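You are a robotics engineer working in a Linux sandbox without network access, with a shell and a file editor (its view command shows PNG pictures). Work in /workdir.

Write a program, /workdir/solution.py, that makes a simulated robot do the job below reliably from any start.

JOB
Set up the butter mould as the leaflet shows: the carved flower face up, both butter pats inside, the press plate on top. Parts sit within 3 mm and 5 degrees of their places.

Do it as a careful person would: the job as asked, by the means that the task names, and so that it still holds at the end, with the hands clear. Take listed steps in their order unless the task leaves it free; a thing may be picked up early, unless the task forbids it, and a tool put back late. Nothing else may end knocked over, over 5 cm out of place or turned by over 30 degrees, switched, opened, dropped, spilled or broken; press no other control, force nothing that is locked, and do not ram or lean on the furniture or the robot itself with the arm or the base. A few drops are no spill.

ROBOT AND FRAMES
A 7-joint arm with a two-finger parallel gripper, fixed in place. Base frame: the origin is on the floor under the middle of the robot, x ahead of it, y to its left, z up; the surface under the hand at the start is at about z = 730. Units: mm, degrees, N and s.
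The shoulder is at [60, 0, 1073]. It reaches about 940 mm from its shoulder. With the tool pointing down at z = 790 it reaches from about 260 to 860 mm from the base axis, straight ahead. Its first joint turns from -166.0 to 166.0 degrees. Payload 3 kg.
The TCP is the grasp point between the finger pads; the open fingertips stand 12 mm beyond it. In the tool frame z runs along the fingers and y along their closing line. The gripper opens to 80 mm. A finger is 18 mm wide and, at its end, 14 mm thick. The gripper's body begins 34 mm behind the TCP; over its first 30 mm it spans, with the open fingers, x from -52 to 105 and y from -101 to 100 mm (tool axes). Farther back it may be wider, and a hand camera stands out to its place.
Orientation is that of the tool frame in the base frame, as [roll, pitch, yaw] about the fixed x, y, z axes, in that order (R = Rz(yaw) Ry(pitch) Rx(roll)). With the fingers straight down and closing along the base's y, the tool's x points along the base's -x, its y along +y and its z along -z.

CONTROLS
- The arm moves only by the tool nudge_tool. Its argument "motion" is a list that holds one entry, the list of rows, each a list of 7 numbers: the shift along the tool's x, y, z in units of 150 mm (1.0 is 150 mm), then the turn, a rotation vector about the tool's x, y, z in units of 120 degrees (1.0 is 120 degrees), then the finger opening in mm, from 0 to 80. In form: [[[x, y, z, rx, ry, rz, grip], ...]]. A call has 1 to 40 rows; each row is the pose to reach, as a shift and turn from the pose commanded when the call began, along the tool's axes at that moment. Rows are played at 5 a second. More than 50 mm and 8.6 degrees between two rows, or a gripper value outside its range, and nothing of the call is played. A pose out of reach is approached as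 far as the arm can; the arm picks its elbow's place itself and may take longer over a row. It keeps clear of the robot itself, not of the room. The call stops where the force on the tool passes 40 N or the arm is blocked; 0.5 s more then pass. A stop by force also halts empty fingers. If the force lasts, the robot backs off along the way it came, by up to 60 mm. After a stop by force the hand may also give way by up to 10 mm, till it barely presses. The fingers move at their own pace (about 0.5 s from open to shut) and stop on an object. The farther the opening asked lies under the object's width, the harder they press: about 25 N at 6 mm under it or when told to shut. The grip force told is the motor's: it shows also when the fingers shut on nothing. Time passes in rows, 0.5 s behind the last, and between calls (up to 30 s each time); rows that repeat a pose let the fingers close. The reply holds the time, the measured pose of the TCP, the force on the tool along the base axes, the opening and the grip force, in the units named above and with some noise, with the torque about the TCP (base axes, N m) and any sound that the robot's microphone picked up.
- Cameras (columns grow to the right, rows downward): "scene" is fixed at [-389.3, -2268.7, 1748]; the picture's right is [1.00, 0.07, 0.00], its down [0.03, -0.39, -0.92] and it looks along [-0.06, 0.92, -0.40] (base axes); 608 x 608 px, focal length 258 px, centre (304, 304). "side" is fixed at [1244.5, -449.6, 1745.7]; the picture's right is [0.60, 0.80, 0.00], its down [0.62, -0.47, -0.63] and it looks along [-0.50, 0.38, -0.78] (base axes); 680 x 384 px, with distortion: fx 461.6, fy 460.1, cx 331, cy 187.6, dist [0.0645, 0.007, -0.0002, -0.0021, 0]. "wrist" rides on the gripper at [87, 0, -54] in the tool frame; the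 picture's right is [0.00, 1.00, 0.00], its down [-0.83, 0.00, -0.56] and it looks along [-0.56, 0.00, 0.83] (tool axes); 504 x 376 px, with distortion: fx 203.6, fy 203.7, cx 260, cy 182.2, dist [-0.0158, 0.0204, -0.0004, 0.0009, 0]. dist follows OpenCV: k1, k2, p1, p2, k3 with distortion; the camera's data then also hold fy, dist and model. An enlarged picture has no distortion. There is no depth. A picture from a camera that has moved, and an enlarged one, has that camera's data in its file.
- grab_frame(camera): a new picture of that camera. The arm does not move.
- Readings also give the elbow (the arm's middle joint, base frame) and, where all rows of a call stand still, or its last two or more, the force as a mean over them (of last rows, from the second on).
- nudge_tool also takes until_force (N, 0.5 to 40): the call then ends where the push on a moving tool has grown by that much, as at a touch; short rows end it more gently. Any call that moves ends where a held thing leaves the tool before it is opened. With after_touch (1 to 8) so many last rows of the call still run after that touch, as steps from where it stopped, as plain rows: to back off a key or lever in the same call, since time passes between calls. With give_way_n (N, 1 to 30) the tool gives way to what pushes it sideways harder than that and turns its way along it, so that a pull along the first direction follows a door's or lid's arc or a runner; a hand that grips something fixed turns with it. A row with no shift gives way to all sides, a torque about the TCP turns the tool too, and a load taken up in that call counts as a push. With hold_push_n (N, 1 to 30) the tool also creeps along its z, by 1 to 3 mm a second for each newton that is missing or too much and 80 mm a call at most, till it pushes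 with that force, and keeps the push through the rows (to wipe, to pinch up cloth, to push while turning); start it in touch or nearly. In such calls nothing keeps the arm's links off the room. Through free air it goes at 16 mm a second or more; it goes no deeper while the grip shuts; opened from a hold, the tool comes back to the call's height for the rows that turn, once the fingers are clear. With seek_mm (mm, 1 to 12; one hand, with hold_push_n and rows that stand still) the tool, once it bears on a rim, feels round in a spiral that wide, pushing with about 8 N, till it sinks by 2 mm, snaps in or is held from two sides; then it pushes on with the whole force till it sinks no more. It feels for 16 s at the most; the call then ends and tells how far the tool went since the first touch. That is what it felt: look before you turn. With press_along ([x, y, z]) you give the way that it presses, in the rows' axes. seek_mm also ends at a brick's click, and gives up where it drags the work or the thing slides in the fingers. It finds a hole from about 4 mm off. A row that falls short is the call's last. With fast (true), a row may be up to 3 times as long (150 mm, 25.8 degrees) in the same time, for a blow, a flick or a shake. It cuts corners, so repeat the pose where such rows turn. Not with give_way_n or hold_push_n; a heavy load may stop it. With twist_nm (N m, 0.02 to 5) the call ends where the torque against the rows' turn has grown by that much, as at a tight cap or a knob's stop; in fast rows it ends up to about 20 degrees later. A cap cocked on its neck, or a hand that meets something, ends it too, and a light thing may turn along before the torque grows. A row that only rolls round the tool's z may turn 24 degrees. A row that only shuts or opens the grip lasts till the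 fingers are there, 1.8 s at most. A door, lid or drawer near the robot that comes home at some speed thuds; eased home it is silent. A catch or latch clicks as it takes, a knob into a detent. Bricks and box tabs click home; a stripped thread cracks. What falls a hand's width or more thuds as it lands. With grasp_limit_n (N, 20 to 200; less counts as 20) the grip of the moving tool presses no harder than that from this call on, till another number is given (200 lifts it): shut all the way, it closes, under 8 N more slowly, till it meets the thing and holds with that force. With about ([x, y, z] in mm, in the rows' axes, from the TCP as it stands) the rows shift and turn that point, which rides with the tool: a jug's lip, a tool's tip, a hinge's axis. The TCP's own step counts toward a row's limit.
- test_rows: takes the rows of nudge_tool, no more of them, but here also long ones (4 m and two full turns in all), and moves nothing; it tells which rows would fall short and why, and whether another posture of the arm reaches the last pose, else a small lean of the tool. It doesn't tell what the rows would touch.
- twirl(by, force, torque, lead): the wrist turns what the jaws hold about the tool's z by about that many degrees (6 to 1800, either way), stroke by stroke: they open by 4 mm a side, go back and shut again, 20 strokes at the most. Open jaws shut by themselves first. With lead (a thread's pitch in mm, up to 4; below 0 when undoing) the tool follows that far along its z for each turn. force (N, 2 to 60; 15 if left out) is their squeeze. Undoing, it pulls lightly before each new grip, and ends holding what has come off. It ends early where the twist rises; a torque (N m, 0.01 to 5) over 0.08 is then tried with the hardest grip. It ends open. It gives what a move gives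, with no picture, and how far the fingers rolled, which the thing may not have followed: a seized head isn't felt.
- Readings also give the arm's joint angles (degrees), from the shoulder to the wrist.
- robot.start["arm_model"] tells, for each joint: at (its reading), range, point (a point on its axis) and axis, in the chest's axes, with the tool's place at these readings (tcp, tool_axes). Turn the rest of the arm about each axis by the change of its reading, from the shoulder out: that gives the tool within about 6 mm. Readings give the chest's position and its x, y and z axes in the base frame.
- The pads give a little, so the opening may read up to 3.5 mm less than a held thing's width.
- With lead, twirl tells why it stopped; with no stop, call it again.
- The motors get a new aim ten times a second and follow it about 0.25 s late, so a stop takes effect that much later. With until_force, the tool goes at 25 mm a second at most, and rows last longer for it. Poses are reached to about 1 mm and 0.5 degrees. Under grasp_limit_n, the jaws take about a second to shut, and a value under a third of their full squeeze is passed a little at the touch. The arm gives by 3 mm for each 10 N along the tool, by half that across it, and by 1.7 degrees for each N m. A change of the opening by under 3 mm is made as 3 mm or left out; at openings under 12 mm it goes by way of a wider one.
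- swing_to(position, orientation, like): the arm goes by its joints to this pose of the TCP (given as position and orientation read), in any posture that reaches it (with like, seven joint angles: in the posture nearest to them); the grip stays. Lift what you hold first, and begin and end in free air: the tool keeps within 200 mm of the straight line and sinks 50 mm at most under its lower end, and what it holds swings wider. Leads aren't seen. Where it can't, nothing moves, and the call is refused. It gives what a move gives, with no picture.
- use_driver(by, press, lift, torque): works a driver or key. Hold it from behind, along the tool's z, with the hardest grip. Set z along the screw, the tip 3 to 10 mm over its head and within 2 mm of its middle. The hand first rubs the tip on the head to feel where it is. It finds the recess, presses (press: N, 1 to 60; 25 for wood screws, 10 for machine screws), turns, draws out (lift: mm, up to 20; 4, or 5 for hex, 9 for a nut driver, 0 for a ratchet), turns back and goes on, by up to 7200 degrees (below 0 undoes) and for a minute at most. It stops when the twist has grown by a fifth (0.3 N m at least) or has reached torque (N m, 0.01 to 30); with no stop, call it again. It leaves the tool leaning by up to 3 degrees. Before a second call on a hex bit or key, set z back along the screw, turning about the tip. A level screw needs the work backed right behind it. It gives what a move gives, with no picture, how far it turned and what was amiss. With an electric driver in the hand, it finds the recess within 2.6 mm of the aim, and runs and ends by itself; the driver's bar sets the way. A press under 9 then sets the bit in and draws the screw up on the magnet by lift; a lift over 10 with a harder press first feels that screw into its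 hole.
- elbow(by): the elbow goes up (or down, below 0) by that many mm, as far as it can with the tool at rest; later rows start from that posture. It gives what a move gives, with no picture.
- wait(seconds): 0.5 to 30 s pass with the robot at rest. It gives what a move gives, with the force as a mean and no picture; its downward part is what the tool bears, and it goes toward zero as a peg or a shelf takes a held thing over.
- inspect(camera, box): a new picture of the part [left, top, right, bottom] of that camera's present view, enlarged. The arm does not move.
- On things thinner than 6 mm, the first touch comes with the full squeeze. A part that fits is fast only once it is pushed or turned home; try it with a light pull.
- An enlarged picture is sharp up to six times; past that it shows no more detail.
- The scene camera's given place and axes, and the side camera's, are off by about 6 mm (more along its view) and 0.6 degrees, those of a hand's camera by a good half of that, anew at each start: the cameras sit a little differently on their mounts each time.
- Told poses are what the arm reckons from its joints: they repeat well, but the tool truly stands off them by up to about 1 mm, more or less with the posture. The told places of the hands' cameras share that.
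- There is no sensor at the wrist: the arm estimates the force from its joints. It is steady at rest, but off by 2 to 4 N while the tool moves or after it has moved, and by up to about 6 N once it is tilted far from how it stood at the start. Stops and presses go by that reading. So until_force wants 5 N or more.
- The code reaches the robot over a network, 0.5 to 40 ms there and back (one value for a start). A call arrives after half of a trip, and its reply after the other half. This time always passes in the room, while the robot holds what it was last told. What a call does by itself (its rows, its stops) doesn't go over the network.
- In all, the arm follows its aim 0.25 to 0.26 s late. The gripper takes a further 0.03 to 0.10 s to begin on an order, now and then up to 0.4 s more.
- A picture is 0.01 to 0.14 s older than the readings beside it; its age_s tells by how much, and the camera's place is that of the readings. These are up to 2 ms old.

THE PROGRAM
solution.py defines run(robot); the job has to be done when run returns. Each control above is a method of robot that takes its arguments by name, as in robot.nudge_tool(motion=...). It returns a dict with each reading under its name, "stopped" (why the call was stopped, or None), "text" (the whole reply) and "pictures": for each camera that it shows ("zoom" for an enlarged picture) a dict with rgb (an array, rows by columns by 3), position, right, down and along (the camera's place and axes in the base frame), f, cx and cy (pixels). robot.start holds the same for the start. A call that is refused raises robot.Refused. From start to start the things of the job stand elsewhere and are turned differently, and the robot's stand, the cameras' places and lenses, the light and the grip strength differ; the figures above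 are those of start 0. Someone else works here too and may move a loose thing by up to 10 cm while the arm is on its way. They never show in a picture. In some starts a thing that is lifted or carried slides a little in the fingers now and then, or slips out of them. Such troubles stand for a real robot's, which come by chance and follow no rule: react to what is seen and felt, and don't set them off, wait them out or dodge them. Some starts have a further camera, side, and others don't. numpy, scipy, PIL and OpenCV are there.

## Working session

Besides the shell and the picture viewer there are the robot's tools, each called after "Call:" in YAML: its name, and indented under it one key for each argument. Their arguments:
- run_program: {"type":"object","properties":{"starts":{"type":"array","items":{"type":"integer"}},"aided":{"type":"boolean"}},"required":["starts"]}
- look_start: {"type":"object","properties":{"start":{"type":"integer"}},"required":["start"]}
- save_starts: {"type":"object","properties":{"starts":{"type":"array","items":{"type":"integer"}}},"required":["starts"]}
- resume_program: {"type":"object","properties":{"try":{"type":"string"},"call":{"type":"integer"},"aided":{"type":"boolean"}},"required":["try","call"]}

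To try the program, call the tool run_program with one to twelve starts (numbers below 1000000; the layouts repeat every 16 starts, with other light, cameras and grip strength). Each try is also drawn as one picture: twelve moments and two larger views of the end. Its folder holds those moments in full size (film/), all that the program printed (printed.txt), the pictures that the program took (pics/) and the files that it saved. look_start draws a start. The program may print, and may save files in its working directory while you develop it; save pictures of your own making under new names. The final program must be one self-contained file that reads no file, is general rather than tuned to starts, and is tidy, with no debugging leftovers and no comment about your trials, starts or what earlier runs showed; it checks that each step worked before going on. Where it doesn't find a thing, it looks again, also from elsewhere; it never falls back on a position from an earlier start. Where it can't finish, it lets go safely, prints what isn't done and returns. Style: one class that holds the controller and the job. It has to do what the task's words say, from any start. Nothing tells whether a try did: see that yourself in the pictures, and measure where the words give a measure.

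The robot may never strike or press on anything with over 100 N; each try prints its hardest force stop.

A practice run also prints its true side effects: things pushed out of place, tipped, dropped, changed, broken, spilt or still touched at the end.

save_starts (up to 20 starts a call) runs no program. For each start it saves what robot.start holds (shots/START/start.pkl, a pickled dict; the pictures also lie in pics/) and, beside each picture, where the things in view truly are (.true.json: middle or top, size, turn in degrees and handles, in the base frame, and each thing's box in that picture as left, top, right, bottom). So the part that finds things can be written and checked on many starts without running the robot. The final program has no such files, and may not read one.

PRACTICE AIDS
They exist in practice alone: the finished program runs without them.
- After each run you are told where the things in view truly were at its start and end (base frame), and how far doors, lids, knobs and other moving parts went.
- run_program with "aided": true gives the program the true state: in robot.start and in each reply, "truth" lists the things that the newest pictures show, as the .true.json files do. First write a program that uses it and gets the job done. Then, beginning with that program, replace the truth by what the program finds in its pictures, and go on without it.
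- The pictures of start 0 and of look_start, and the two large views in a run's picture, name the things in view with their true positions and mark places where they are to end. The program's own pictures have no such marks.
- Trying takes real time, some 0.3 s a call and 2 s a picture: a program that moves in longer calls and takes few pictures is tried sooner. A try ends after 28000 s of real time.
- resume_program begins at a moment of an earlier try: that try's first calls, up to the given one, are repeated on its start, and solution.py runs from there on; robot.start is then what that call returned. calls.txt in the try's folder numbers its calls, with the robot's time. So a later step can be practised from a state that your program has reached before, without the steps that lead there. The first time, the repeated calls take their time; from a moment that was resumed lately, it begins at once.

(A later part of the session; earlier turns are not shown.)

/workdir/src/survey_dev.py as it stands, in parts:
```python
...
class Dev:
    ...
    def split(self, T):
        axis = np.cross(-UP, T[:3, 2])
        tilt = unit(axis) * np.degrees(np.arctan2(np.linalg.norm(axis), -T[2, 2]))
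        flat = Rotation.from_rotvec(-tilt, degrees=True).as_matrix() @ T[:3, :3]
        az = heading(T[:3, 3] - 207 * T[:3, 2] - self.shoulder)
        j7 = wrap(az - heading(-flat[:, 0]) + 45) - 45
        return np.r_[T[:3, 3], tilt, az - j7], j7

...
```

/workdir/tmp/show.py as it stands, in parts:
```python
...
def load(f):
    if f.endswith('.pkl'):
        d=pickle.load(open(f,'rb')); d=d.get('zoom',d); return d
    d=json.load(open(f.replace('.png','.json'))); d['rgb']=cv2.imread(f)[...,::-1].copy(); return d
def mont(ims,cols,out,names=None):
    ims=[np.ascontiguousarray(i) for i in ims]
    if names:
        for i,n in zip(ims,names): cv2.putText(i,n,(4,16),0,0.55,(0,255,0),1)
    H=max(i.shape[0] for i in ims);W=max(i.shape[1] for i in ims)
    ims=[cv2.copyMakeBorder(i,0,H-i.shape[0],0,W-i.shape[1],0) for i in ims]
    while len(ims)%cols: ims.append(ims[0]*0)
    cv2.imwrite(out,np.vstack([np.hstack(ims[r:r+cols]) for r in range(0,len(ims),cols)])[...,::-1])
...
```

Call:
run_program:
  starts: [2,3,6,10,13,0]

```text
start 2: the program ran to its end; ended at 56 s after 45 calls; force stops 0; side effects: none; picture: runs/008_start2/film.png
truly, at the start (base frame, mm): carved flower plate middle [747.0, -197.0, 747.0], turned -19.0 degrees; grooved side board middle [687.0, 295.0, 780.0], turned -90.0 degrees; dark end board middle [585.0, 358.0, 775.0], turned -90.0 degrees; red clamp middle [600.0, -260.0, 766.0], turned -90.0 degrees; butter pat middle [527.0, -194.0, 761.0], turned 51.0 degrees; grooved side board middle [743.0, 295.0, 780.0], turned -90.0 degrees; dark end board middle [585.0, 302.0, 775.0], turned -90.0 degrees; red clamp middle [549.0, -352.0, 761.0], turned -10.0 degrees; butter pat middle [617.0, -164.0, 761.0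], turned 17.0 degrees; knobbed press plate middle [730.0, -290.0, 767.0], turned 0.0 degrees; butter mould sole middle [650.0, 40.0, 758.0], turned -90.0 degrees; blue work board middle [660.0, 40.0, 743.0], turned -90.0 degrees
truly, at the end (base frame, mm): carved flower plate middle [747.0, -197.0, 747.0], turned -19.0 degrees; grooved side board middle [687.0, 295.0, 780.0], turned -90.0 degrees; dark end board middle [585.0, 358.0, 775.0], turned -90.0 degrees; red clamp middle [600.0, -260.0, 766.0], turned -90.0 degrees; butter pat middle [527.0, -194.0, 761.0], turned 51.0 degrees; grooved side board middle [743.0, 295.0, 780.0], turned -90.0 degrees; dark end board middle [585.0, 302.0, 775.0], turned -90.0 degrees; red clamp middle [549.0, -352.0, 761.0], turned -10.0 degrees; butter pat middle [617.0, -164.0, 761.0], turned 17.0 degrees; knobbed press plate middle [730.0, -290.0, 767.0], turned 0.0 degrees; butter mould sole middle [650.0, 40.0, 758.0], turned -90.0 degrees; blue work board middle [660.0, 40.0, 743.0], turned -90.0 degrees; butter mould leaflet middle [931.0, 11.0, 863.0], turned -92.0 degrees
ne
mat 0.29762116 [650.  35. 740.] -89.99999999999999
go [ 567.   35. 1049.] j7 est 4 [1.9, -5.2, 2.1, 128.1, 0.2, 57.1, 3.9] [-0.2  0.3  0.5 -0.  -0.   0. ] None
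go [ 567.   35. 1049.] j7 est 4 [1.9, -5.2, 2.1, 128.1, 0.2, 57.1, 3.9] [-0.2  0.3  0.5 -0.  -0.   0. ] None
go [ 567.   35. 1049.] j7 est 4 [1.9, -5.2, 2.1, 128.1, 0.2, 57.1, 3.9] [-0.2  0.3  0.5 -0.  -0.   0. ] None
go [ 567.   35. 1049.] j7 est 4 [1.9, -5.2, 2.1, 128.1, 0.2, 57.1, 3.9] [-0.2  0.3  0.5 -0.  -0.   0. ] None
go [ 567.   35. 1049.] j7 est 4 [1.9, -5.2, 2.1, 128.1, 0.2, 57.1, 3.9] [-0.2  0.3  0.5 -0.  -0.   0. ] None
go [ 567.   35. 1049.] j7 est 4 [1.9, -5.2, 2.1, 128.1, 0.2, 57.1, 3.9] [-0.2  0.3  0.5 -0.  -0.   0. ] None
go [617.  35. 952.] j7 est 4 [1.8, 10.3, 1.9, 124.1, -0.5, 45.6, 4.0] [ 0.2  0.1  0.1 -0.   0.1  0. ] None
go [556.  35. 933.] j7 est 5 [2.0, -0.3, 1.3, 150.4, -7.9, 9.9, 10.9] [ 0.   0.4  0.   0.2 -0.1  0. ] None
go [696.  35. 945.] j7 est 3 [1.5, 39.1, 1.7, 77.2, 0.5, 88.7, 3.1] [ 0.3  0.4  0.3 -0.2  0.1  0.1] None
go [633.  78. 942.] j7 est 88 [16.5, 14.6, -9.0, 120.1, 3.2, 45.5, 85.7] [ 0.4  0.5  0.2 -0.1 -0.   0. ] None
go [623. 132. 925.] j7 est 102 [31.9, 19.0, -13.5, 117.1, -26.5, 51.5, 117.0] [ 0.3  0.1 -0.4 -0.1 -0.1  0.2] None
go [636.  19. 938.] j7 est -52 [-0.1, 14.3, 3.1, 120.8, -8.0, 44.7, -47.5] [-0.4  0.1 -0.5 -0.2 -0.  -0.1] None
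go [640.  -9. 942.] j7 est -91 [-8.1, 14.7, 7.5, 119.8, -2.7, 45.5, -88.9] [-0.3 -0.1  0.2  0.1  0.   0.1] None
go [640. -63. 925.] j7 est -105 [-23.2, 20.0, 11.8, 115.1, 25.7, 53.4, -118.8] [-1.2 -0.3 -0.3  0.1  0.   0. ] None
go [640.  91. 945.] j7 est -73 [10.3, 19.2, 5.2, 112.2, -30.1, 59.6, -56.6] [-0.7 -0.1 -0.3 -0.  -0.1  0.1] None
go [621.  35. 968.] j7 est -176 [-12.4, 10.1, 16.3, 122.3, -3.6, 48.3, -174.0] [ 0.7 -0.5 -0.6  0.1 -0.2  0. ] None
go [609.   4. 942.] j7 est -45 [-3.3, 10.2, 3.8, 126.2, -0.8, 43.6, -44.0] [-0.6 -0.2  0.4 -0.1 -0.1 -0.1] None
go [666. 277. 990.] j7 est -95 [7.7, 26.1, 19.8, 96.1, -10.1, 59.7, -89.2] [-0.4  0.  -0.4 -0.2  0.1  0. ] None
go [627. 283. 990.] j7 est -19 [16.9, 19.5, 10.6, 104.8, -4.2, 56.2, -15.6] [-0.2  0.6 -0.2 -0.   0.1  0.2] None
go [ 600. -245. 1058.] j7 est -69 [-14.0, 8.5, -10.9, 109.8, 1.8, 62.0, -70.5] [ 0.1  0.1 -0.1 -0.1  0.1  0.1] None
go [ 594. -215. 1058.] j7 est -2 [-9.2, 5.4, -13.0, 113.8, 1.2, 60.7, -2.7] [ 0.   1.  -0.1  0.1 -0.2  0. ] None
go [ 620. -197. 1058.] j7 est 71 [-4.7, 8.7, -15.3, 109.7, 2.5, 61.8, 68.9] [ 0.5 -0.  -0.2 -0.1 -0.1 -0. ] None

start 3: the program ran to its end; ended at 56 s after 45 calls; force stops 0; side effects: none; picture: runs/008_start3/film.png
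truly, at the start (base frame, mm): carved flower plate middle [682.0, 435.0, 747.0], turned -45.0 degrees; grooved side board middle [313.0, 730.0, 780.0], turned -45.0 degrees; dark end board middle [196.0, 702.0, 775.0], turned -45.0 degrees; red clamp middle [588.0, 320.0, 766.0], turned 40.0 degrees; butter pat middle [498.0, 266.0, 751.0], turned -145.0 degrees; grooved side board middle [352.0, 769.0, 780.0], turned -45.0 degrees; dark end board middle [235.0, 663.0, 775.0], turned -45.0 degrees; red clamp middle [679.0, 240.0, 766.0], turned -45.0 degrees; butter pat middle [626.0, 371.0, 761.0], turned -45.0 degrees; knobbed press plate middle [817.0, 378.0, 767.0], turned -49.0 degrees
truly, at the end (base frame, mm): carved flower plate middle [682.0, 435.0, 747.0], turned -45.0 degrees; grooved side board middle [313.0, 730.0, 780.0], turned -45.0 degrees; dark end board middle [196.0, 702.0, 775.0], turned -45.0 degrees; red clamp middle [588.0, 320.0, 766.0], turned 40.0 degrees; butter pat middle [498.0, 266.0, 751.0], turned -145.0 degrees; grooved side board middle [352.0, 769.0, 780.0], turned -45.0 degrees; dark end board middle [235.0, 663.0, 775.0], turned -45.0 degrees; red clamp middle [679.0, 240.0, 766.0], turned -45.0 degrees; butter pat middle [626.0, 371.0, 761.0], turned -45.0 degrees; knobbed press plate middle [817.0, 378.0, 767.0], turned -49.0 degrees; butter mould sole middle [467.0, 523.0, 758.0], turned -45.0 degrees; blue work board middle [474.0, 530.0, 743.0], turned -45.0 degrees; butter mould leaflet middle [651.0, 713.0, 863.0], turned -44.0 degrees
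60.5, 7.8] [-0.6  0.3  0.3  0.1  0.2 -0. ] None
go [ 416.  467. 1049.] j7 est 8 [52.1, 8.1, 0.7, 111.5, -0.1, 60.5, 7.8] [-0.6  0.3  0.3  0.1  0.2 -0. ] None
go [451. 507. 952.] j7 est 7 [54.1, 23.1, -1.9, 105.2, 0.9, 51.8, 6.8] [ 0.2  0.5  0.4  0.   0.1 -0. ] None
go [408. 464. 933.] j7 est 9 [57.8, 11.1, -5.0, 134.1, -7.9, 15.3, 15.5] [-0.7  0.1  0.1  0.3  0.1  0.1] None
go [507. 563. 945.] j7 est 6 [51.0, 61.2, -0.1, 38.5, 2.3, 102.7, 6.0] [ 6.7  0.8  3.1  0.1 -2.5  0. ] None
time: 19.7
position: [501.4, 558.2, 944.7]
orientation: [-179.9, -22.5, -135.0]
contact_force: [-0.6, -0.4, -1.0]
moment: [-0.04, 0.04, -0.14]
finger_gap: 80.0
grasp_force: 0.0
joint angles: [51.0, 61.2, -0.1, 38.5, 2.3, 102.7, 6.0]
elbow: [259.1, 246.1, 1153.0]
out of reach, approached as far as the arm can: row 6 (row 6: the arm is stretched; short by 8.0 mm and 2.0 degrees)
joints allow a turn about the tool's z of: [120.0, -220.0]
chest position: [0.1, 0.0, 1073.2]
chest axes: [[1.0, -0.0001, 0.0], [0.0001, 1.0, -0.0001], [0.0, 0.0001, 1.0]]
go [433. 548. 941.] j7 est 91 [68.9, 28.5, -15.1, 99.4, 9.1, 53.5, 85.1] [ 0.3  0.2  0.3  0.2  0.2 -0. ] None
go [388. 579. 925.] j7 est 103 [85.5, 34.5, -23.3, 95.5, -13.5, 57.6, 108.3] [-0.6  0.3 -0.  -0.   0.2  0. ] None
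go [476. 510. 938.] j7 est -49 [48.6, 27.1, 3.6, 101.1, -8.4, 52.0, -44.1] [-0.1 -0.3  0.4 -0.1  0.1 -0.1] None
go [498. 492. 941.] j7 est -87 [38.4, 27.5, 11.1, 100.5, -6.1, 52.7, -83.1] [ 0.4 -0.4  0.5 -0.1 -0.2 -0.2] None
go [537. 453. 925.] j7 est -99 [20.6, 31.9, 20.1, 99.0, 17.8, 55.2, -107.4] [ 0.2 -0.5 -0.3 -0.1 -0.3  0.2] None
go [428. 562. 945.] j7 est -71 [58.5, 33.6, 5.1, 89.5, -28.7, 67.9, -58.6] [-0.2  0.2  0.7  0.  -0.1 -0.1] None
go [454. 509. 967.] j7 est -173 [29.9, 24.5, 24.8, 103.3, -12.2, 54.8, -165.3] [ 0.1  0.8  0.5  0.1 -0.1 -0.1] None
go [467. 480. 941.] j7 est -40 [46.2, 22.3, 3.6, 108.1, -1.4, 49.8, -39.5] [ 0.  -0.6 -0.1 -0.3 -0.1 -0. ] None
go [314. 712. 990.] j7 est -95 [57.8, 45.4, 19.9, 65.0, -14.5, 71.9, -88.4] [ 0.2  0.  -0.1  0.1 -0.2  0. ] None
go [284. 689. 990.] j7 est -18 [66.3, 36.2, 7.6, 78.3, -4.6, 65.7, -15.8] [ 0.6 -0.9  0.2 -0.2 -0.1 -0.1] None
go [ 637.  297. 1058.] j7 est -63 [32.9, 18.6, -6.6, 95.7, 2.6, 66.0, -64.6] [ 0.5 -1.1  1.5 -0.2 -0.1 -0.2] None
go [ 612.  314. 1058.] j7 est 5 [40.1, 16.1, -11.7, 99.5, 3.4, 64.7, 2.3] [-0.9 -0.3  0.5  0.1 -0.  -0.1] None
go [ 619.  345. 1058.] j7 est 77 [46.6, 20.6, -17.5, 93.7, 6.5, 66.8, 72.8] [-1.1  0.3  1.   0.2  0.   0.1] None

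start 6: the program ran to its end; ended at 57 s after 45 calls; force stops 0; side effects: none; picture: runs/008_start6/film.png
truly, at the start (base frame, mm): carved flower plate middle [728.0, -14.0, 747.0], turned 89.0 degrees; grooved side board middle [687.0, 445.0, 780.0], turned -90.0 degrees; dark end board middle [585.0, 508.0, 775.0], turned -90.0 degrees; red clamp middle [535.0, -107.0, 761.0], turned 117.0 degrees; butter pat middle [568.0, -20.0, 761.0], turned 11.0 degrees; grooved side board middle [743.0, 445.0, 780.0], turned -90.0 degrees; dark end board middle [585.0, 452.0, 775.0], turned -90.0 degrees; red clamp middle [620.0, -142.0, 766.0], turned -2.0 degrees; butter pat middle [655.0, -30.0, 761.0], turned -90.0 degrees; knobbed press plate middle [713.0, -195.0, 767.0], turned 61.0 degrees
truly, at the end (base frame, mm): carved flower plate middle [728.0, -14.0, 747.0], turned 89.0 degrees; grooved side board middle [687.0, 445.0, 780.0], turned -90.0 degrees; dark end board middle [585.0, 508.0, 775.0], turned -90.0 degrees; red clamp middle [535.0, -107.0, 761.0], turned 117.0 degrees; butter pat middle [568.0, -20.0, 761.0], turned 11.0 degrees; grooved side board middle [743.0, 445.0, 780.0], turned -90.0 degrees; dark end board middle [585.0, 452.0, 775.0], turned -90.0 degrees; red clamp middle [620.0, -142.0, 766.0], turned -2.0 degrees; butter pat middle [655.0, -30.0, 761.0], turned -90.0 degrees; knobbed press plate middle [713.0, -195.0, 767.0], turned 61.0 degrees; butter mould sole middle [650.0, 190.0, 758.0], turned -90.0 degrees; butter mould leaflet middle [933.0, 94.0, 863.0], turned -92.0 degrees; blue work board middle [660.0, 190.0, 743.0], turned -90.0 degrees
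 0. ] None
mat 0.2967213 [655. 190. 740.] -89.99999999999999
go [ 573.  195. 1049.] j7 est 21 [42.6, 1.6, -21.9, 120.1, 0.7, 58.4, 20.4] [0.1 0.1 0.2 0.  0.  0. ] None
go [ 573.  195. 1049.] j7 est 21 [42.6, 1.6, -21.9, 120.1, 0.7, 58.4, 20.4] [0.1 0.1 0.2 0.  0.  0. ] None
go [ 573.  195. 1049.] j7 est 21 [42.6, 1.6, -21.9, 120.1, 0.7, 58.4, 20.4] [0.1 0.1 0.2 0.  0.  0. ] None
go [ 573.  195. 1049.] j7 est 21 [42.6, 1.6, -21.9, 120.1, 0.7, 58.4, 20.4] [0.1 0.1 0.2 0.  0.  0. ] None
go [ 573.  195. 1049.] j7 est 21 [42.6, 1.6, -21.9, 120.1, 0.7, 58.4, 20.4] [0.1 0.1 0.2 0.  0.  0. ] None
go [ 573.  195. 1049.] j7 est 21 [42.6, 1.6, -21.9, 120.1, 0.7, 58.4, 20.4] [0.1 0.1 0.2 0.  0.  0. ] None
go [622. 190. 952.] j7 est 19 [42.4, 17.3, -24.7, 116.2, 9.5, 48.5, 12.3] [0.  0.2 0.6 0.  0.  0. ] None
go [561. 190. 933.] j7 est 24 [51.9, 5.9, -31.5, 142.0, -15.3, 14.5, 35.2] [ 0.2 -0.3 -0.1 -0.3 -0.1 -0.2] None
go [701. 190. 945.] j7 est 15 [25.9, 47.8, -18.3, 64.7, 17.9, 94.5, 7.7] [ 0.3 -0.7  0.7  0.   0.2  0. ] None
go [638. 232. 942.] j7 est 102 [57.0, 26.2, -38.3, 109.2, 20.3, 51.6, 88.7] [-0.2 -0.3 -0.5  0.1 -0.1  0. ] None
go [628. 286. 925.] j7 est 114 [69.6, 38.3, -44.0, 99.1, 2.7, 60.5, 109.1] [ 0.2  0.  -0.4 -0.1  0.2  0.3] None
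go [641. 175. 938.] j7 est -38 [34.7, 20.2, -17.9, 113.1, 1.2, 48.2, -39.1] [ 0.2 -0.3 -0.   0.2  0.1 -0.1] None
go [645. 147. 942.] j7 est -76 [25.1, 18.4, -11.5, 114.5, 4.9, 47.6, -79.3] [-0.2  0.   0.1 -0.1  0.  -0.1] None
go [645.  92. 925.] j7 est -90 [8.1, 18.4, -4.5, 117.8, 36.8, 48.1, -112.1] [-0.2  0.  -0.8  0.3 -0.1  0. ] None
go [645. 246. 945.] j7 est -60 [42.1, 30.0, -15.9, 96.2, -15.6, 67.3, -54.6] [ 0.4  0.7 -0.4  0.1  0.1  0.4] None
go [625. 190. 968.] j7 est -161 [17.2, 14.8, 1.4, 115.1, -0.5, 50.1, -161.2] [-0.1 -0.1  0.3 -0.   0.  -0.1] None
go [614. 160. 942.] j7 est -29 [30.4, 14.7, -14.7, 120.2, 5.3, 45.8, -32.6] [ 0.1 -0.4 -0.3 -0.1  0.1  0. ] None
go [670. 433. 990.] j7 est -85 [34.3, 41.7, 1.5, 68.7, -1.0, 69.8, -84.3] [ 0.2  0.3  0.5 -0.2  0.  -0.1] None
go [633. 438. 990.] j7 est -8 [46.1, 35.7, -11.6, 79.7, 7.3, 65.1, -11.2] [-0.2 -0.  -0.2  0.2 -0.2  0.2] None
go [ 605.  -89. 1058.] j7 est -54 [18.3, 1.7, -27.9, 118.7, 1.1, 59.6, -55.0] [ 0.6 -0.7  0.1  0.1 -0.2  0.1] None
go [ 600.  -60. 1058.] j7 est 14 [19.2, -0.2, -25.6, 120.6, -0.2, 59.4, 13.6] [ 0.2 -0.1 -0.6 -0.  -0.1 -0.1] None
go [ 625.  -43. 1058.] j7 est 86 [19.9, 4.3, -24.7, 115.4, 1.8, 60.8, 84.4] [-0.1 -0.2 -0.7  0.1 -0.2  0. ] None

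start 10: the program ran to its end; ended at 56 s after 45 calls; force stops 0; side effects: none; picture: runs/008_start10/film.png
truly, at the start (base frame, mm): carved flower plate middle [787.0, -18.0, 747.0], turned 88.0 degrees; grooved side board middle [687.0, 345.0, 780.0], turned -90.0 degrees; dark end board middle [585.0, 408.0, 775.0], turned -90.0 degrees; red clamp middle [597.0, -184.0, 766.0], turned 94.0 degrees; butter pat middle [524.0, -58.0, 761.0], turned 82.0 degrees; grooved side board middle [743.0, 345.0, 780.0], turned -90.0 degrees; dark end board middle [585.0, 352.0, 775.0], turned -90.0 degrees; red clamp middle [613.0, -300.0, 761.0], turned -171.0 degrees; butter pat middle [722.0, -161.0, 761.0], turned -1.0 degrees; knobbed press plate middle [732.0, -282.0, 767.0], turned 169.0 degrees; butter mould sole middle [650.0, 90.0, 758.0], turned -90.0 degrees; blue work board middle [660.0, 90.0, 743.0], turned -90.0 degrees
truly, at the end (base frame, mm): carved flower plate middle [787.0, -18.0, 747.0], turned 88.0 degrees; grooved side board middle [687.0, 345.0, 780.0], turned -90.0 degrees; dark end board middle [585.0, 408.0, 775.0], turned -90.0 degrees; red clamp middle [597.0, -184.0, 766.0], turned 94.0 degrees; butter pat middle [524.0, -58.0, 761.0], turned 82.0 degrees; grooved side board middle [743.0, 345.0, 780.0], turned -90.0 degrees; dark end board middle [585.0, 352.0, 775.0], turned -90.0 degrees; red clamp middle [613.0, -300.0, 761.0], turned -171.0 degrees; butter pat middle [722.0, -161.0, 761.0], turned -1.0 degrees; knobbed press plate middle [732.0, -282.0, 767.0], turned 169.0 degrees; butter mould sole middle [650.0, 90.0, 758.0], turned -90.0 degrees; blue work board middle [660.0, 90.0, 743.0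], turned -90.0 degrees; butter mould leaflet middle [933.0, 91.0, 863.0], turned -90.0 degrees
2 [660.  90. 740.] -89.99999999999999
go [ 572.   81. 1049.] j7 est 9 [10.4, -3.5, -1.5, 126.2, -0.1, 57.5, 9.1] [ 0.2 -0.7  0.3 -0.   0.1  0.1] None
go [ 572.   81. 1049.] j7 est 9 [10.4, -3.5, -1.5, 126.2, -0.1, 57.5, 9.1] [ 0.2 -0.7  0.3 -0.   0.1  0.1] None
go [ 572.   81. 1049.] j7 est 9 [10.4, -3.5, -1.5, 126.2, -0.1, 57.5, 9.1] [ 0.2 -0.7  0.3 -0.   0.1  0.1] None
go [ 572.   81. 1049.] j7 est 9 [10.4, -3.5, -1.5, 126.2, -0.1, 57.5, 9.1] [ 0.2 -0.7  0.3 -0.   0.1  0.1] None
go [ 572.   81. 1049.] j7 est 9 [10.4, -3.5, -1.5, 126.2, -0.1, 57.5, 9.1] [ 0.2 -0.7  0.3 -0.   0.1  0.1] None
go [ 572.   81. 1049.] j7 est 9 [10.4, -3.5, -1.5, 126.2, -0.1, 57.5, 9.1] [ 0.2 -0.7  0.3 -0.   0.1  0.1] None
go [627.  91. 952.] j7 est 9 [10.3, 12.8, -1.3, 120.6, 0.4, 46.7, 9.0] [ 0.  -0.6 -0.  -0.   0.1  0.2] None
go [566.  91. 933.] j7 est 12 [12.6, 2.1, -3.6, 146.7, -14.8, 11.9, 23.2] [ 0.   0.2 -0.5  0.1  0.1  0.2] None
go [706.  91. 945.] j7 est 7 [7.4, 42.7, -0.5, 71.3, 3.3, 91.1, 6.1] [ 0.  -0.2  0.7 -0.   0.2 -0.2] None
go [643. 133. 942.] j7 est 93 [24.8, 17.8, -12.6, 115.6, 5.2, 47.1, 89.3] [-0.2  0.1 -0.2 -0.1 -0.   0. ] None
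go [634. 187. 925.] j7 est 106 [40.5, 24.1, -18.1, 109.9, -21.0, 55.0, 116.9] [ 0.1  0.3 -0.2 -0.  -0.2  0. ] None
go [646.  74. 938.] j7 est -47 [6.3, 16.5, 2.0, 117.6, -7.8, 45.9, -42.4] [ 0.2 -0.2 -0.1  0.1 -0.1 -0. ] None
go [649.  46. 942.] j7 est -85 [-2.3, 16.3, 7.0, 117.3, -2.7, 46.3, -83.6] [ 0.4 -0.3 -0.5  0.2 -0.1  0.1] None
go [649.  -8. 925.] j7 est -99 [-18.5, 20.0, 12.7, 115.7, 27.0, 50.7, -114.6] [ 0.4 -0.3 -0.4  0.2  0.   0.2] None
go [649. 146. 945.] j7 est -68 [16.2, 23.1, 4.1, 105.8, -28.0, 63.4, -54.2] [ 0.6  0.   0.  -0.2 -0.1  0.2] None
go [631.  89. 967.] j7 est -171 [-8.7, 12.5, 18.1, 119.2, -4.9, 49.0, -168.0] [-0.5  0.2 -0.5  0.1 -0.  -0.2] None
go [618.  60. 942.] j7 est -39 [2.2, 11.9, 3.9, 123.8, -1.1, 44.1, -38.1] [-0.2  0.   0.   0.1 -0.2  0. ] None
go [675. 332. 990.] j7 est -92 [14.7, 32.0, 17.1, 86.5, -10.0, 63.2, -86.1] [-0.1  0.  -0.2 -0.2  0.  -0.1] None
go [637. 338. 990.] j7 est -15 [24.5, 25.3, 6.9, 95.7, -3.5, 59.2, -12.6] [-0.3 -0.5 -0.2  0.1 -0.  -0.1] None
go [ 610. -189. 1058.] j7 est -64 [-7.1, 6.6, -12.4, 112.3, 1.7, 61.3, -65.2] [ 0.1 -0.7 -0.3 -0.   0.   0. ] None
go [ 604. -160. 1058.] j7 est 4 [-3.1, 4.0, -13.4, 115.7, 0.8, 60.3, 3.1] [ 0.4  0.  -0.1  0.2 -0.1  0.1] None
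go [ 631. -142. 1058.] j7 est 76 [0.6, 7.8, -15.1, 110.8, 2.1, 61.8, 74.7] [-0.  -0.3 -0.1  0.2 -0.2  0.1] None

start 13: the program ran to its end; ended at 57 s after 45 calls; force stops 0; side effects: none; picture: runs/008_start13/film.png
truly, at the start (base frame, mm): carved flower plate middle [667.0, -92.0, 747.0], turned 160.0 degrees; grooved side board middle [687.0, 345.0, 780.0], turned -90.0 degrees; dark end board middle [585.0, 408.0, 775.0], turned -90.0 degrees; red clamp middle [508.0, -104.0, 756.0], turned 178.0 degrees; butter pat middle [570.0, -130.0, 761.0], turned -90.0 degrees; grooved side board middle [743.0, 345.0, 780.0], turned -90.0 degrees; dark end board middle [585.0, 352.0, 775.0], turned -90.0 degrees; red clamp middle [609.0, -284.0, 761.0], turned -113.0 degrees; butter pat middle [665.0, -206.0, 761.0], turned -167.0 degrees; knobbed press plate middle [813.0, -289.0, 765.0], turned 167.0 degrees; butter mould sole middle [650.0, 90.0, 758.0], turned -90.0 degrees; blue work board middle [660.0, 90.0, 743.0], turned -90.0 degrees
truly, at the end (base frame, mm): carved flower plate middle [667.0, -92.0, 747.0], turned 160.0 degrees; grooved side board middle [687.0, 345.0, 780.0], turned -90.0 degrees; dark end board middle [585.0, 408.0, 775.0], turned -90.0 degrees; red clamp middle [508.0, -104.0, 756.0], turned 178.0 degrees; butter pat middle [570.0, -130.0, 761.0], turned -90.0 degrees; grooved side board middle [743.0, 345.0, 780.0], turned -90.0 degrees; dark end board middle [585.0, 352.0, 775.0], turned -90.0 degrees; red clamp middle [609.0, -284.0, 761.0], turned -113.0 degrees; butter pat middle [665.0, -206.0, 761.0], turned -167.0 degrees; knobbed press plate middle [813.0, -289.0, 765.0], turned 167.0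 degrees; butter mould sole middle [650.0, 90.0, 758.0], turned -90.0 degrees; blue work board middle [660.0, 90.0, 743.0], turned -90.0 degrees
 None
mat 0.3396788 [660.  75. 740.] -89.99999999999999
go [ 577.   84. 1049.] j7 est 9 [5.8, -2.7, 3.5, 125.0, 0.2, 57.7, 9.2] [-0.1  0.5 -0.1 -0.   0.1  0. ] None
go [ 577.   84. 1049.] j7 est 9 [5.8, -2.7, 3.5, 125.0, 0.2, 57.7, 9.2] [-0.1  0.5 -0.1 -0.   0.1  0. ] None
go [ 577.   84. 1049.] j7 est 9 [5.8, -2.7, 3.5, 125.0, 0.2, 57.7, 9.2] [-0.1  0.5 -0.1 -0.   0.1  0. ] None
go [ 577.   84. 1049.] j7 est 9 [5.8, -2.7, 3.5, 125.0, 0.2, 57.7, 9.2] [-0.1  0.5 -0.1 -0.   0.1  0. ] None
go [ 577.   84. 1049.] j7 est 9 [5.8, -2.7, 3.5, 125.0, 0.2, 57.7, 9.2] [-0.1  0.5 -0.1 -0.   0.1  0. ] None
go [ 577.   84. 1049.] j7 est 9 [5.8, -2.7, 3.5, 125.0, 0.2, 57.7, 9.2] [-0.1  0.5 -0.1 -0.   0.1  0. ] None
go [626.  74. 952.] j7 est 7 [4.9, 12.4, 2.7, 121.3, -0.8, 46.5, 8.0] [ 0.5  0.   0.7 -0.   0.1  0. ] None
go [565.  74. 933.] j7 est 10 [6.4, 1.7, 0.8, 147.4, -13.6, 11.4, 20.2] [-0.1  0.3  0.2  0.2  0.   0.1] None
go [705.  75. 945.] j7 est 6 [4.1, 41.8, 2.5, 72.7, 0.9, 90.2, 5.9] [ 0.4  0.6  0.4  0.  -0.2 -0.3] None
go [642. 118. 942.] j7 est 91 [20.1, 16.8, -8.9, 116.5, 3.6, 46.8, 89.2] [ 0.4  0.4 -0.7 -0.1  0.1  0.1] None
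go [632. 172. 925.] j7 est 105 [35.7, 22.4, -14.2, 111.8, -23.8, 54.3, 117.7] [-0.1  0.2 -0.6 -0.2 -0.1 -0. ] None
go [647.  59. 938.] j7 est -48 [2.2, 16.5, 4.7, 117.6, -8.7, 46.1, -43.1] [-0.4  0.   0.3 -0.1  0.  -0. ] None
go [650.  31. 942.] j7 est -87 [-6.1, 16.6, 9.6, 117.1, -4.0, 46.5, -84.2] [-0.4 -0.5  0.1  0.1  0.2 -0. ] None
go [650. -24. 925.] j7 est -101 [-22.4, 20.7, 15.3, 115.0, 25.4, 51.1, -115.0] [-0.5 -0.2 -0.5  0.4  0.  -0. ] None
go [650. 130. 945.] j7 est -70 [12.8, 22.5, 6.4, 106.9, -29.7, 62.5, -54.6] [-0.8 -0.3 -0.3  0.2 -0.1 -0.1] None
go [631.  76. 968.] j7 est -172 [-11.9, 12.5, 20.1, 119.4, -5.8, 49.1, -168.4] [ 0.2 -0.2 -0.1 -0.1  0.  -0. ] None
go [619.  44. 942.] j7 est -41 [-1.1, 11.9, 5.7, 123.6, -1.7, 44.7, -39.1] [-0.2  0.2  0.1 -0.1  0.2  0.1] None
go [677. 317. 990.] j7 est -93 [10.1, 31.6, 21.4, 88.1, -12.3, 62.8, -85.9] [-0.6 -0.4  0.2 -0.1 -0.1 -0.1] None
go [638. 322. 990.] j7 est -16 [19.6, 24.3, 11.0, 97.6, -5.4, 58.7, -12.5] [ 0.1  0.1  0.2 -0.   0.2  0.1] None
go [ 610. -205. 1059.] j7 est -65 [-12.1, 7.5, -8.7, 111.1, 1.4, 61.6, -66.5] [-0.   0.3  0.6 -0.1 -0.1 -0. ] None
go [ 603. -176. 1059.] j7 est 2 [-7.8, 4.7, -10.4, 114.7, 1.1, 60.7, 1.4] [ 0.1  0.3 -0.3 -0.1 -0.   0.1] None
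go [ 630. -157. 1059.] j7 est 75 [-3.5, 8.1, -12.4, 110.4, 1.9, 61.6, 73.4] [ 0.2  0.2 -0.1 -0.1 -0.1  0.1] None

start 0: the program ran to its end; ended at 59 s after 45 calls; force stops 0; side effects: none; picture: runs/008_start0/film.png
truly, at the start (base frame, mm): carved flower plate middle [855.0, -140.0, 747.0], turned 170.0 degrees; grooved side board middle [787.0, 295.0, 780.0], turned -90.0 degrees; dark end board middle [685.0, 358.0, 775.0], turned -90.0 degrees; red clamp middle [591.0, -194.0, 756.0], turned 22.0 degrees; butter pat middle [663.0, -246.0, 761.0], turned -107.0 degrees; grooved side board middle [843.0, 295.0, 780.0], turned -90.0 degrees; dark end board middle [685.0, 302.0, 775.0], turned -90.0 degrees; red clamp middle [669.0, -343.0, 761.0], turned -132.0 degrees; butter pat middle [750.0, -144.0, 761.0], turned -141.0 degrees; knobbed press plate middle [824.0, -301.0, 767.0], turned -14.0 degrees
truly, at the end (base frame, mm): carved flower plate middle [855.0, -140.0, 747.0], turned 170.0 degrees; grooved side board middle [787.0, 295.0, 780.0], turned -90.0 degrees; dark end board middle [685.0, 358.0, 775.0], turned -90.0 degrees; red clamp middle [591.0, -194.0, 756.0], turned 22.0 degrees; butter pat middle [663.0, -246.0, 761.0], turned -107.0 degrees; grooved side board middle [843.0, 295.0, 780.0], turned -90.0 degrees; dark end board middle [685.0, 302.0, 775.0], turned -90.0 degrees; red clamp middle [669.0, -343.0, 761.0], turned -132.0 degrees; butter pat middle [750.0, -144.0, 761.0], turned -141.0 degrees; knobbed press plate middle [824.0, -301.0, 767.0], turned -14.0 degrees; butter mould sole middle [750.0, 40.0, 758.0], turned -90.0 degrees; blue work board middle [760.0, 40.0, 743.0], turned -90.0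 degrees; butter mould leaflet middle [1034.0, 20.0, 863.0], turned -90.0 degrees
3] [-0.3  0.4 -0.4 -0.1 -0.   0. ] None
go [ 673.   39. 1049.] j7 est 4 [38.2, 15.4, -37.7, 105.4, 10.6, 62.7, -3.3] [-0.3  0.4 -0.4 -0.1 -0.   0. ] None
go [722.  34. 952.] j7 est 3 [31.0, 30.8, -32.5, 98.7, 19.4, 56.2, -8.8] [ 0.   0.3 -0.6 -0.1  0.  -0. ] None
go [661.  34. 933.] j7 est 4 [37.3, 16.7, -32.3, 129.4, 21.6, 17.3, -11.9] [-0.2  0.  -0.7 -0.1 -0.2 -0. ] None
go [801.  34. 945.] j7 est 2 [11.9, 64.1, -25.9, 36.6, 22.1, 101.8, -3.5] [15.8 -0.1  8.5  0.  -5.5 -0.1] None
time: 20.8
position: [783.0, 34.2, 943.6]
orientation: [180.0, -19.5, -179.9]
contact_force: [0.7, -1.5, -1.2]
moment: [0.27, 0.19, -0.22]
finger_gap: 79.9
grasp_force: 0.0
joint angles: [11.9, 64.1, -25.9, 36.6, 22.1, 101.8, -3.5]
elbow: [377.0, 29.9, 1143.9]
out of reach, approached as far as the arm can: row 6 (row 6: the arm is stretched; short by 18.0 mm and 6.0 degrees)
joints allow a turn about the tool's z of: [120.0, -210.0]
chest position: [-0.1, -0.1, 1073.0]
chest axes: [[1.0, -0.0001, 0.0], [0.0001, 1.0, 0.0], [0.0, 0.0, 1.0]]
go [737.  77. 941.] j7 est 87 [42.7, 39.7, -44.7, 93.2, 31.3, 60.3, 68.9] [ 0.7  0.  -0.3 -0.   0.1  0.2] None
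go [727. 131. 925.] j7 est 98 [60.2, 49.9, -55.3, 93.2, 16.7, 56.9, 86.9] [-0.   0.4 -1.1 -0.1 -0.2  0.4] None
go [742.  20. 938.] j7 est -53 [20.8, 32.5, -21.3, 95.3, 8.1, 53.3, -58.2] [-0.5 -0.2  0.1  0.1 -0.3 -0.1] None
go [746.  -8. 941.] j7 est -91 [12.2, 32.4, -15.3, 93.2, 9.9, 55.6, -96.3] [-0.1 -0.2 -0.   0.1  0.   0.1] None
go [746. -63. 925.] j7 est -102 [-6.4, 36.6, -5.8, 88.0, 31.7, 64.4, -117.1] [-0.1 -0.5 -0.1  0.3 -0.3  0.2] None
go [746.  91. 945.] j7 est -75 [31.5, 38.4, -23.3, 86.1, -11.3, 63.8, -72.4] [-0.9 -0.4 -0.  -0.1  0.  -0.1] None
go [725.  36. 967.] j7 est -177 [2.7, 26.2, 0.4, 97.6, -0.2, 56.0, -176.9] [ 0.6  0.3 -0.3 -0.   0.2 -0. ] None
go [715.   4. 941.] j7 est -45 [20.2, 28.2, -22.5, 101.4, 13.4, 53.0, -52.9] [-0.4  0.2  0.2 -0.2 -0.2  0.1] None
go [771. 278. 990.] j7 est -99 [24.1, 46.1, -4.6, 61.3, 3.6, 72.4, -100.2] [-0.2 -1.   0.2  0.2 -0.1 -0.1] None
go [733. 282. 990.] j7 est -22 [35.3, 38.5, -17.5, 76.0, 11.8, 67.1, -28.2] [-1.  -0.4 -0.4 -0.  -0.2 -0. ] None
go [ 706. -245. 1058.] j7 est -66 [2.4, 29.0, -29.7, 83.9, 15.0, 70.9, -74.1] [ 0.3  0.8  0.4 -0.  -0.2 -0. ] None
go [ 699. -216. 1058.] j7 est 1 [13.8, 27.9, -40.3, 89.0, 18.9, 69.6, -9.7] [ 0.7  0.2 -0.1  0.  -0.4  0. ] None
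go [ 724. -197. 1058.] j7 est 73 [20.6, 36.0, -50.1, 82.6, 27.9, 74.0, 58.5] [ 0.4 -0.   0.1 -0.4 -0.2  0.1] None
```

```bash
cd /workdir; cat > tmp/data.py <<'E'
import pickle,cv2,numpy as np
def views(path):
    L=pickle.load(open(path+'/views.pkl','rb'))
    for c in L: c['rgb']=cv2.imdecode(c['rgb'],1)
    return {c['name']:c for c in L}
E
python3 -c "
import sys;sys.path[:0]=['tmp']
from data import *; from show import mont
ims=[];N=[]
for s,ns in [(3,'finger0 finger80 cal0 loose0'),(6,'finger40 cal6 rack0 loose2'),(10,'finger0 cal8 rack1 loose1'),(13,'finger80 cal4 over loose0')]:
    V=views(f'runs/008_start{s}')
    for n in ns.split(): ims.append(V[n]['rgb'][::-1,::-1]); N.append(f'{s} {n}')
mont(ims,4,'tmp/a.png',N)
"
```

```text
(no output)
```

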